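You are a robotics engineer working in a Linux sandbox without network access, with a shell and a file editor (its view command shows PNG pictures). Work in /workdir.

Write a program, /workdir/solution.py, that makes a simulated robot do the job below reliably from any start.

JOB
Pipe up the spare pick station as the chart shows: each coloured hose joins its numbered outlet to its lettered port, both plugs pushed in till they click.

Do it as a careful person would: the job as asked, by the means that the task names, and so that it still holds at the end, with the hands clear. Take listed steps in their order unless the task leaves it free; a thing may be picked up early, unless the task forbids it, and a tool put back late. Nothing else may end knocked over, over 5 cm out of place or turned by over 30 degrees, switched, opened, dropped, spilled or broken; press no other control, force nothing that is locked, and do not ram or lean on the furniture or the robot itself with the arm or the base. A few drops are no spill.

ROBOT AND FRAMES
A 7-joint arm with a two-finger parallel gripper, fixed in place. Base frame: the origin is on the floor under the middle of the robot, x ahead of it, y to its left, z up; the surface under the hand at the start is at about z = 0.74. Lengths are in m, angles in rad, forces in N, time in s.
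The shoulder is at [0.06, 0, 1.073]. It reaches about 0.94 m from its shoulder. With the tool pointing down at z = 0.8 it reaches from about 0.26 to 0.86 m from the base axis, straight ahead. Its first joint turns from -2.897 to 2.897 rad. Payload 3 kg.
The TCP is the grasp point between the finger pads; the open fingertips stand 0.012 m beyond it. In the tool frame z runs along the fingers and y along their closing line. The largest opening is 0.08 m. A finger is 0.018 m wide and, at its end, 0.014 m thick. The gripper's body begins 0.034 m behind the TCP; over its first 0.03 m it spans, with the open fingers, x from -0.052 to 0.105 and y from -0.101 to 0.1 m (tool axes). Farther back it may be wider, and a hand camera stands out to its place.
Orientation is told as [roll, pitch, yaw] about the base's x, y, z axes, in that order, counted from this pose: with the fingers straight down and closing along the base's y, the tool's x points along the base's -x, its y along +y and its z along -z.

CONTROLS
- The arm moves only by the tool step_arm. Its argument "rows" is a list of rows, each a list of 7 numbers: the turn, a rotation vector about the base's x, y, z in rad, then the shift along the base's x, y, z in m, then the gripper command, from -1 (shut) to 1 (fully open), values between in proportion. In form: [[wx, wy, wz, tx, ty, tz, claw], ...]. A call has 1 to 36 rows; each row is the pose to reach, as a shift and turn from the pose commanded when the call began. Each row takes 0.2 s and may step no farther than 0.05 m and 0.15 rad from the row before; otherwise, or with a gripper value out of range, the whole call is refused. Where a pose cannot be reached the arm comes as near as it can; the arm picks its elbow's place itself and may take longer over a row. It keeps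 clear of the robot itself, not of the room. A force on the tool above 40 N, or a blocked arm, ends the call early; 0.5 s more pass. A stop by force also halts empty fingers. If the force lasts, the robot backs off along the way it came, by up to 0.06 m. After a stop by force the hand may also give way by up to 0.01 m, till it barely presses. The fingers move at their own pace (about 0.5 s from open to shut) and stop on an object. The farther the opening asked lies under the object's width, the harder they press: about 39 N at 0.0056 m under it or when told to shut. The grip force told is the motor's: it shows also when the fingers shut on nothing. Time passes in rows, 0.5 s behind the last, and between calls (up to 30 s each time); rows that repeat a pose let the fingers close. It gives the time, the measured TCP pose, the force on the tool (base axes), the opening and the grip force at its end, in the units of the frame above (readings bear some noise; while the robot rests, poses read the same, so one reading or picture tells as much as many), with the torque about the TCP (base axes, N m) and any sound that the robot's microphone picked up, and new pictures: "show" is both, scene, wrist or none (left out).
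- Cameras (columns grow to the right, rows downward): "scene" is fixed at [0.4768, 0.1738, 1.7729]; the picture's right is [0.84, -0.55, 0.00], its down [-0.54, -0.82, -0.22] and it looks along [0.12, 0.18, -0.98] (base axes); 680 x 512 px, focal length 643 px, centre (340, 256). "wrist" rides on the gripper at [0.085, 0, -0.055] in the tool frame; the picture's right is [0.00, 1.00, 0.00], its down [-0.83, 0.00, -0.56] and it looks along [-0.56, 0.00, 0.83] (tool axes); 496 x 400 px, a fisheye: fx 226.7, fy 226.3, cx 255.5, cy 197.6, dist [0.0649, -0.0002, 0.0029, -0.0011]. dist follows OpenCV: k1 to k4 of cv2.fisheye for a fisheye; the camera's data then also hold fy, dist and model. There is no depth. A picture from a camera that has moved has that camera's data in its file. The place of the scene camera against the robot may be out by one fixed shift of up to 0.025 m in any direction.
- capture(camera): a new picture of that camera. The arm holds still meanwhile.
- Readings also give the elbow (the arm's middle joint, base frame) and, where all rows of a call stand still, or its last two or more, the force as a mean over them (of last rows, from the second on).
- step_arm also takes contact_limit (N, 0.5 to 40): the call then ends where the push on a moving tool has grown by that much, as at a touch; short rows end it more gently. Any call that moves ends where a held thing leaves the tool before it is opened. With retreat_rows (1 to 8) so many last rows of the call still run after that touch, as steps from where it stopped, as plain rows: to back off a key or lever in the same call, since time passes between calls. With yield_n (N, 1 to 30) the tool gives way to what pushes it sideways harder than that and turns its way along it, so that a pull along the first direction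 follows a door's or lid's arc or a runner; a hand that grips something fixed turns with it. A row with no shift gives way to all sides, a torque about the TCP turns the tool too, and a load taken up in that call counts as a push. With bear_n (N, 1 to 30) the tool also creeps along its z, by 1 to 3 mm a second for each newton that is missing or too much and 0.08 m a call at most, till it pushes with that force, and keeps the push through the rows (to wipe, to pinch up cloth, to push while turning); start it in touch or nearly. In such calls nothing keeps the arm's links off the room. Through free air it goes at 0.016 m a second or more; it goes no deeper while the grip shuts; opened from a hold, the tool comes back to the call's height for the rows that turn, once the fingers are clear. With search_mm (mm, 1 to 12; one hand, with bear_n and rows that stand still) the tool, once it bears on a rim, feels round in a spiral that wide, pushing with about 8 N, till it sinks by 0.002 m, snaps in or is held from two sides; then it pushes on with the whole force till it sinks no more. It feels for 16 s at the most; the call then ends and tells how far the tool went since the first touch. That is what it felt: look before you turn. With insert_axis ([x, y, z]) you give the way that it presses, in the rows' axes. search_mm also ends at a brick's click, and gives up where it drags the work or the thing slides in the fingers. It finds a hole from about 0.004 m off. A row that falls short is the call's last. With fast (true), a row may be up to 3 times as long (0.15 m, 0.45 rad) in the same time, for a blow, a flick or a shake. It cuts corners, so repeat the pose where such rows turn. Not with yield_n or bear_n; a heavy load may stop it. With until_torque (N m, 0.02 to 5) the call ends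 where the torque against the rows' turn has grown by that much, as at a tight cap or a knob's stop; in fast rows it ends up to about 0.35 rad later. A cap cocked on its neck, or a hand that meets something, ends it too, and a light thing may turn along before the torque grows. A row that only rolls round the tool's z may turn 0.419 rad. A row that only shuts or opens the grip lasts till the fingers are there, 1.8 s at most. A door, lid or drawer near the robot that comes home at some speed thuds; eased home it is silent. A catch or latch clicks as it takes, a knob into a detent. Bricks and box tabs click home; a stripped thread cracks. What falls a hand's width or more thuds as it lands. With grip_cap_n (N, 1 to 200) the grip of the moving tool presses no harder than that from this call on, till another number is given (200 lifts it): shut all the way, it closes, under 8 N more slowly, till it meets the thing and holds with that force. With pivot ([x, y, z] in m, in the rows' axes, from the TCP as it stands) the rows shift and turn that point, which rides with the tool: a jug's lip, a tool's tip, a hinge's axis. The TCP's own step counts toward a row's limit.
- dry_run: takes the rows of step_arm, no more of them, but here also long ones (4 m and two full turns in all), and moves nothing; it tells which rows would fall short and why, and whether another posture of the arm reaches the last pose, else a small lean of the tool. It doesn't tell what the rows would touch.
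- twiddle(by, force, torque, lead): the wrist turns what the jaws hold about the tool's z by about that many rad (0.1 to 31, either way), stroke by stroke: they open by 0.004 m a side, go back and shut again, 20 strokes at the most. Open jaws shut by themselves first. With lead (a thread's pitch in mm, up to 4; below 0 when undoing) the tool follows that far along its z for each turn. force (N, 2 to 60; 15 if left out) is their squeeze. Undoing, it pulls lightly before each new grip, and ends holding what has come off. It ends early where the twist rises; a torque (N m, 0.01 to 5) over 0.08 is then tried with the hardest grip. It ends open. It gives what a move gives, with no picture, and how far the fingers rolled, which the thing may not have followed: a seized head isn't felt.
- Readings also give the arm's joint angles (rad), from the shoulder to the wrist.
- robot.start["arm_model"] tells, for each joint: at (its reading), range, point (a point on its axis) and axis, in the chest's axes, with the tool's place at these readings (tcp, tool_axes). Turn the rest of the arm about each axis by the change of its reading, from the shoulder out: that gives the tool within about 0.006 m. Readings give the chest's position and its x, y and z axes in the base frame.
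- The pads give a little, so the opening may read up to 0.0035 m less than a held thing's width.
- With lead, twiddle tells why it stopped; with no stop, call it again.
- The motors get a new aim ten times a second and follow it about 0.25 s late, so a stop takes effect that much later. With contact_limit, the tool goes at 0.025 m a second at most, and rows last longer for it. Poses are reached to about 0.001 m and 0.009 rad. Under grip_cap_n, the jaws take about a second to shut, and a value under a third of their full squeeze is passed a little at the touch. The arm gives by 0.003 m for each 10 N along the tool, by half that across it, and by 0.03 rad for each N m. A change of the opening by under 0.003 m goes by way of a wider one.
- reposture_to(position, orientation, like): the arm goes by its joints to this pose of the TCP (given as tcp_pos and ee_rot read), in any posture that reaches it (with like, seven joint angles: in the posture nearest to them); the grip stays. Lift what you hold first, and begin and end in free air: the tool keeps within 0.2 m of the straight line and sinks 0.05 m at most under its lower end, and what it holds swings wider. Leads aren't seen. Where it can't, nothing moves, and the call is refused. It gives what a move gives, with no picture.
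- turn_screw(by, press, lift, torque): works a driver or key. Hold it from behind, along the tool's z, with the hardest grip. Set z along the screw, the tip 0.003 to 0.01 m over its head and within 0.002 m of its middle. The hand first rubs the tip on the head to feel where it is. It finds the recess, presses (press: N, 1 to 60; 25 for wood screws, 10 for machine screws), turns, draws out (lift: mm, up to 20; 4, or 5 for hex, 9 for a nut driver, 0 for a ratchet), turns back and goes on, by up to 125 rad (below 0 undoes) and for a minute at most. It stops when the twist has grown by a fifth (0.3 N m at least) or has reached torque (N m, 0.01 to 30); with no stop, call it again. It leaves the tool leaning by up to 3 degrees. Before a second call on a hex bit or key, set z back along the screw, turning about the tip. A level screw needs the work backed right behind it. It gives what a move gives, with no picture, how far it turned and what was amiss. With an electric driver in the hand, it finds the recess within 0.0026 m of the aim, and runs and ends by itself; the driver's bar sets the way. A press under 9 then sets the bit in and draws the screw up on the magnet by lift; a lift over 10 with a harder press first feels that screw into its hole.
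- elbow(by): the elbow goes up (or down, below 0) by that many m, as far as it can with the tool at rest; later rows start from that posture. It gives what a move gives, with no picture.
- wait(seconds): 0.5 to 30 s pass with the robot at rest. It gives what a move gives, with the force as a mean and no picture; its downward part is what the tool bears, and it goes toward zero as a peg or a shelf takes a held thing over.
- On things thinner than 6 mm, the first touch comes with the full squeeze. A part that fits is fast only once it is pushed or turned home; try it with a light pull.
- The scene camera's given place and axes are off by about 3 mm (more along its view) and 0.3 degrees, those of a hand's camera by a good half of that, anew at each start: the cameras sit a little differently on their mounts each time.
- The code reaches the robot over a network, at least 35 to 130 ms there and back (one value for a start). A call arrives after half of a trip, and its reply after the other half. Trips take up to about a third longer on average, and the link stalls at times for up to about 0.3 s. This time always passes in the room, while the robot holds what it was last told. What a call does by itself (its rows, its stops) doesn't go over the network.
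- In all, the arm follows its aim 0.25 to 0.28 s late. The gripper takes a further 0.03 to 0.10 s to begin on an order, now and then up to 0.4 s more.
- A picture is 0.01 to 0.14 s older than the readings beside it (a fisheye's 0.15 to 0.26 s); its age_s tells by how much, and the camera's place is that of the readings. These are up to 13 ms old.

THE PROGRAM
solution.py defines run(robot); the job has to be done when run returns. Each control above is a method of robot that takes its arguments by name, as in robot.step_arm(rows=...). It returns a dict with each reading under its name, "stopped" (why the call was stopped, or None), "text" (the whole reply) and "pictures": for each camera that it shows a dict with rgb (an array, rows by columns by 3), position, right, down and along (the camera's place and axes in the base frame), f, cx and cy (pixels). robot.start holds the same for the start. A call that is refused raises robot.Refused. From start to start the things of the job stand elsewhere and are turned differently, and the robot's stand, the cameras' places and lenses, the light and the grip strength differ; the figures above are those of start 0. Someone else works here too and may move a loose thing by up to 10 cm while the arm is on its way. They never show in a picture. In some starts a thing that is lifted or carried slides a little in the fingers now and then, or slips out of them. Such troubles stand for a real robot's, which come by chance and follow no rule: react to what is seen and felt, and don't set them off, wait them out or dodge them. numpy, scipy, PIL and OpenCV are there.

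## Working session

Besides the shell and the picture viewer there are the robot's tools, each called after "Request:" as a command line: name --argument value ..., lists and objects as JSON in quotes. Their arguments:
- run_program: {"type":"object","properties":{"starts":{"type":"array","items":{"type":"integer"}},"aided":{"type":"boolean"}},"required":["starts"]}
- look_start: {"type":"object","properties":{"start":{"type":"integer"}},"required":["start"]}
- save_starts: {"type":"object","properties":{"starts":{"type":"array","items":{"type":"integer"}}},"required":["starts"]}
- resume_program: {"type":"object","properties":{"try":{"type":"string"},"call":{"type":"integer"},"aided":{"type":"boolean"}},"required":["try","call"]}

Start 0 reads:
time_s: 0.0
tcp_pos: [0.3474, 0.3491, 1.0766]
ee_rot: [0.0, 0.0, 0.0]
ft_force: [0.5, -0.3, 0.5]
torque: [0.03, 0.0, -0.01]
gripper_width: 0.0797
grasp_force: 0.1
joint angles: [0.878, -0.29, 0.003, 2.37, 0.002, 1.059, 0.881]
elbow: [0.0556, -0.0082, 1.3969]
chest position: [0.0, 0.0001, 1.0731]
chest axes: [[1.0, 0.0, 0.0], [0.0, 1.0, 0.0], [0.0, 0.0, 1.0]]
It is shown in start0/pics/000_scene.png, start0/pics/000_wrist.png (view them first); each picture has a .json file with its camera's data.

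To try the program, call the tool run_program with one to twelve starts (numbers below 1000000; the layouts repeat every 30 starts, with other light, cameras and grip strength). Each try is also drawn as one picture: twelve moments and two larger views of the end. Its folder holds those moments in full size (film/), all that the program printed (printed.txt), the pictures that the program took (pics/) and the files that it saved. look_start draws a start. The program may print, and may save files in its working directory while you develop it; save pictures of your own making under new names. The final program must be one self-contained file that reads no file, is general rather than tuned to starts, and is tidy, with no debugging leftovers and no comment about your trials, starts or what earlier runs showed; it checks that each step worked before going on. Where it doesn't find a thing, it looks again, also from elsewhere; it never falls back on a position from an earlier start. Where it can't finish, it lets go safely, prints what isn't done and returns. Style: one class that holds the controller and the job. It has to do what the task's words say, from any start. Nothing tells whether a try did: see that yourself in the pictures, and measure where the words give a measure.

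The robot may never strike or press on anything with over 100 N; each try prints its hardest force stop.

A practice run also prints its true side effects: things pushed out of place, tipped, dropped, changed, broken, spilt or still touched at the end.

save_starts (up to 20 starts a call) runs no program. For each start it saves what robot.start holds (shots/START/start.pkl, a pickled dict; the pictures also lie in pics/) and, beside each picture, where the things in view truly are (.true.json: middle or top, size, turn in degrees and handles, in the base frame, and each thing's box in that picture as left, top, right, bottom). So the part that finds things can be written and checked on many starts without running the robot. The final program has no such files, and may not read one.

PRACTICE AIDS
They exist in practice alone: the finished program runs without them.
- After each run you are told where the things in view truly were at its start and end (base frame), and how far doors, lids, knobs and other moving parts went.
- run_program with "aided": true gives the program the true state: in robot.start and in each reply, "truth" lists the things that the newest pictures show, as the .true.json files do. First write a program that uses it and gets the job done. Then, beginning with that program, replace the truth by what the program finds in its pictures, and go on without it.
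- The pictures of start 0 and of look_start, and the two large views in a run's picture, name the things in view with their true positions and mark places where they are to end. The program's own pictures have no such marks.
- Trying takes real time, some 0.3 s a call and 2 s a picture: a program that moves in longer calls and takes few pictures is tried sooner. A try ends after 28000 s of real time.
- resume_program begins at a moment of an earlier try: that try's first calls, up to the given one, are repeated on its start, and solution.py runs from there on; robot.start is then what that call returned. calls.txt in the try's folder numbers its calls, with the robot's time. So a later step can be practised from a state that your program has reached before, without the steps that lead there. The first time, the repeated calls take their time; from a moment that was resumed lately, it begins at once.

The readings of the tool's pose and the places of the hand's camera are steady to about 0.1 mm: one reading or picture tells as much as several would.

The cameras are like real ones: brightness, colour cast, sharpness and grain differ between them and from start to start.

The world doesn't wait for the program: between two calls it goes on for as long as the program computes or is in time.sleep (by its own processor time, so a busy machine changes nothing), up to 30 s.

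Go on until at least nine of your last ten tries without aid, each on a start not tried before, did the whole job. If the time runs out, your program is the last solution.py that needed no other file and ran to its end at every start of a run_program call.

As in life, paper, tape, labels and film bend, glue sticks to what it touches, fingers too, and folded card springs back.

```bash
cd /workdir; ls -laR . | head -50; cat start0/pics/*.json; nproc; python3 -V; pip list 2>/dev/null
```

```text
.:
total 16
drwxr-xr-x  4 agent agent 4096 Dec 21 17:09 .
drwxr-xr-x 22 root  root  4096 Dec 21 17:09 ..
drwxr-xr-x  2 agent agent 4096 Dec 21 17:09 pics
drwxr-xr-x  3 agent agent 4096 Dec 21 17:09 start0

./pics:
total 8
drwxr-xr-x 2 agent agent 4096 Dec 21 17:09 .
drwxr-xr-x 4 agent agent 4096 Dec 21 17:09 ..

./start0:
total 12
drwxr-xr-x 3 agent agent 4096 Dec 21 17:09 .
drwxr-xr-x 4 agent agent 4096 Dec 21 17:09 ..
drwxr-xr-x 2 agent agent 4096 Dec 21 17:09 pics

./start0/pics:
total 732
drwxr-xr-x 2 agent agent   4096 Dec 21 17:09 .
drwxr-xr-x 3 agent agent   4096 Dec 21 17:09 ..
-rw-r--r-- 1 agent agent    197 Jan  1  1970 000_scene.json
-rw-r--r-- 1 agent agent 458788 Jan  1  1970 000_scene.png
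-rw-r--r-- 1 agent agent    270 Jan  1  1970 000_wrist.json
-rw-r--r-- 1 agent agent 270331 Jan  1  1970 000_wrist.png
{"position": [0.4768, 0.1738, 1.7729], "right": [0.8361, -0.5486, 0.0], "down": [-0.5351, -0.8156, -0.2201], "along": [0.1208, 0.184, -0.9755], "f": 643.0, "cx": 340.0, "cy": 256.0, "age_s": 0.118}{"position": [0.2622, 0.3489, 1.1317], "right": [0.0004, 1.0, 0.0007], "down": [0.828, -0.0008, 0.5606], "along": [0.5606, 0.0003, -0.828], "f": 226.7, "cx": 255.5, "cy": 197.6, "fy": 226.3, "dist": [0.0649, -0.0002, 0.0029, -0.0011], "model": "fisheye", "age_s": 0.217}2
Python 3.13.15
```

View /workdir/start0/pics/000_scene.png

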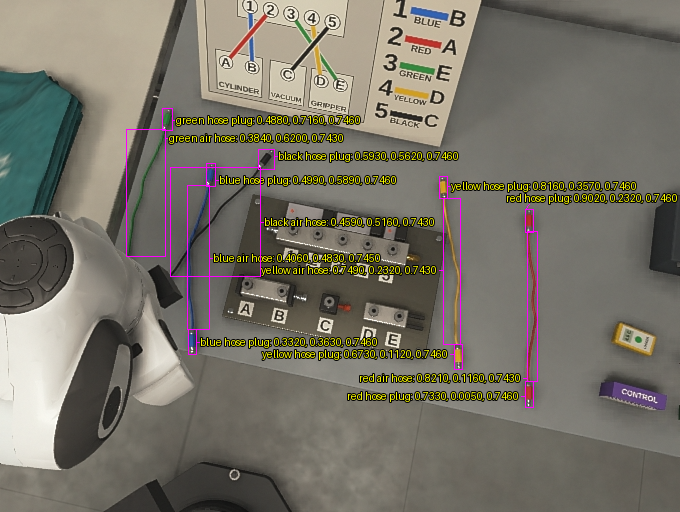

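View /workdir/start0/pics/000_wrist.png

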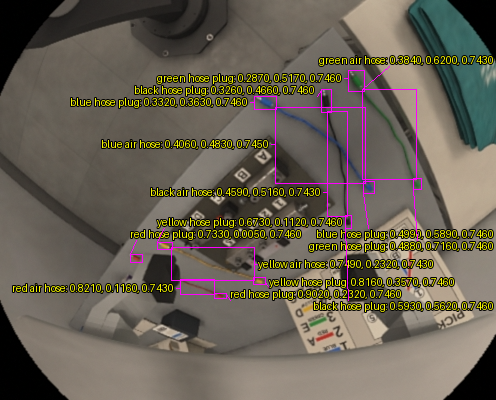

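Request:
save_starts --starts '[0,1,2,3,4,5,6,7,8,9,10,11,12,13,14,15,16,17,18,19]'

```text
shots/0: start.pkl, pics/000_scene.true.json, pics/000_wrist.true.json
shots/1: start.pkl, pics/000_scene.true.json, pics/000_wrist.true.json
shots/2: start.pkl, pics/000_scene.true.json, pics/000_wrist.true.json
shots/3: start.pkl, pics/000_scene.true.json, pics/000_wrist.true.json
shots/4: start.pkl, pics/000_scene.true.json, pics/000_wrist.true.json
shots/5: start.pkl, pics/000_scene.true.json, pics/000_wrist.true.json
shots/6: start.pkl, pics/000_scene.true.json, pics/000_wrist.true.json
shots/7: start.pkl, pics/000_scene.true.json, pics/000_wrist.true.json
shots/8: start.pkl, pics/000_scene.true.json, pics/000_wrist.true.json
shots/9: start.pkl, pics/000_scene.true.json, pics/000_wrist.true.json
shots/10: start.pkl, pics/000_scene.true.json, pics/000_wrist.true.json
shots/11: start.pkl, pics/000_scene.true.json, pics/000_wrist.true.json
shots/12: start.pkl, pics/000_scene.true.json, pics/000_wrist.true.json
shots/13: start.pkl, pics/000_scene.true.json, pics/000_wrist.true.json
shots/14: start.pkl, pics/000_scene.true.json, pics/000_wrist.true.json
shots/15: start.pkl, pics/000_scene.true.json, pics/000_wrist.true.json
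shots/16: start.pkl, pics/000_scene.true.json, pics/000_wrist.true.json
shots/17: start.pkl, pics/000_scene.true.json, pics/000_wrist.true.json
shots/18: start.pkl, pics/000_scene.true.json, pics/000_wrist.true.json
shots/19: start.pkl, pics/000_scene.true.json, pics/000_wrist.true.json
```

Request:
save_starts --starts '[20,21,22,23,24,25,26,27,28,29]'

```text
shots/20: start.pkl, pics/000_scene.true.json, pics/000_wrist.true.json
shots/21: start.pkl, pics/000_scene.true.json, pics/000_wrist.true.json
shots/22: start.pkl, pics/000_scene.true.json, pics/000_wrist.true.json
shots/23: start.pkl, pics/000_scene.true.json, pics/000_wrist.true.json
shots/24: start.pkl, pics/000_scene.true.json, pics/000_wrist.true.json
shots/25: start.pkl, pics/000_scene.true.json, pics/000_wrist.true.json
shots/26: start.pkl, pics/000_scene.true.json, pics/000_wrist.true.json
shots/27: start.pkl, pics/000_scene.true.json, pics/000_wrist.true.json
shots/28: start.pkl, pics/000_scene.true.json, pics/000_wrist.true.json
shots/29: start.pkl, pics/000_scene.true.json, pics/000_wrist.true.json
```

```bash
cd /workdir; mkdir -p v; cat > mont.py <<'E'
import sys,cv2,numpy as np
def mont(ims,cols,out):
    h=max(i.shape[0] for i in ims);w=max(i.shape[1] for i in ims)
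    rows=(len(ims)+cols-1)//cols
    M=np.zeros((rows*h,cols*w,3),np.uint8)
    for k,i in enumerate(ims):
        if i.ndim==2: i=cv2.cvtColor(i,cv2.COLOR_GRAY2BGR)
        M[k//cols*h:k//cols*h+i.shape[0],k%cols*w:k%cols*w+i.shape[1]]=i
    cv2.imwrite(out,M)
E
python3 -c "
from mont import *
for g in range(5):
    ims=[]
    for s in range(g*6,g*6+6):
        i=cv2.imread(f'shots/{s}/pics/000_scene.png'); cv2.putText(i,str(s),(5,25),0,1,(0,0,255),2); ims.append(i)
    mont(ims,3,f'v/sc{g}.png')
"
```

```text
(no output)
```

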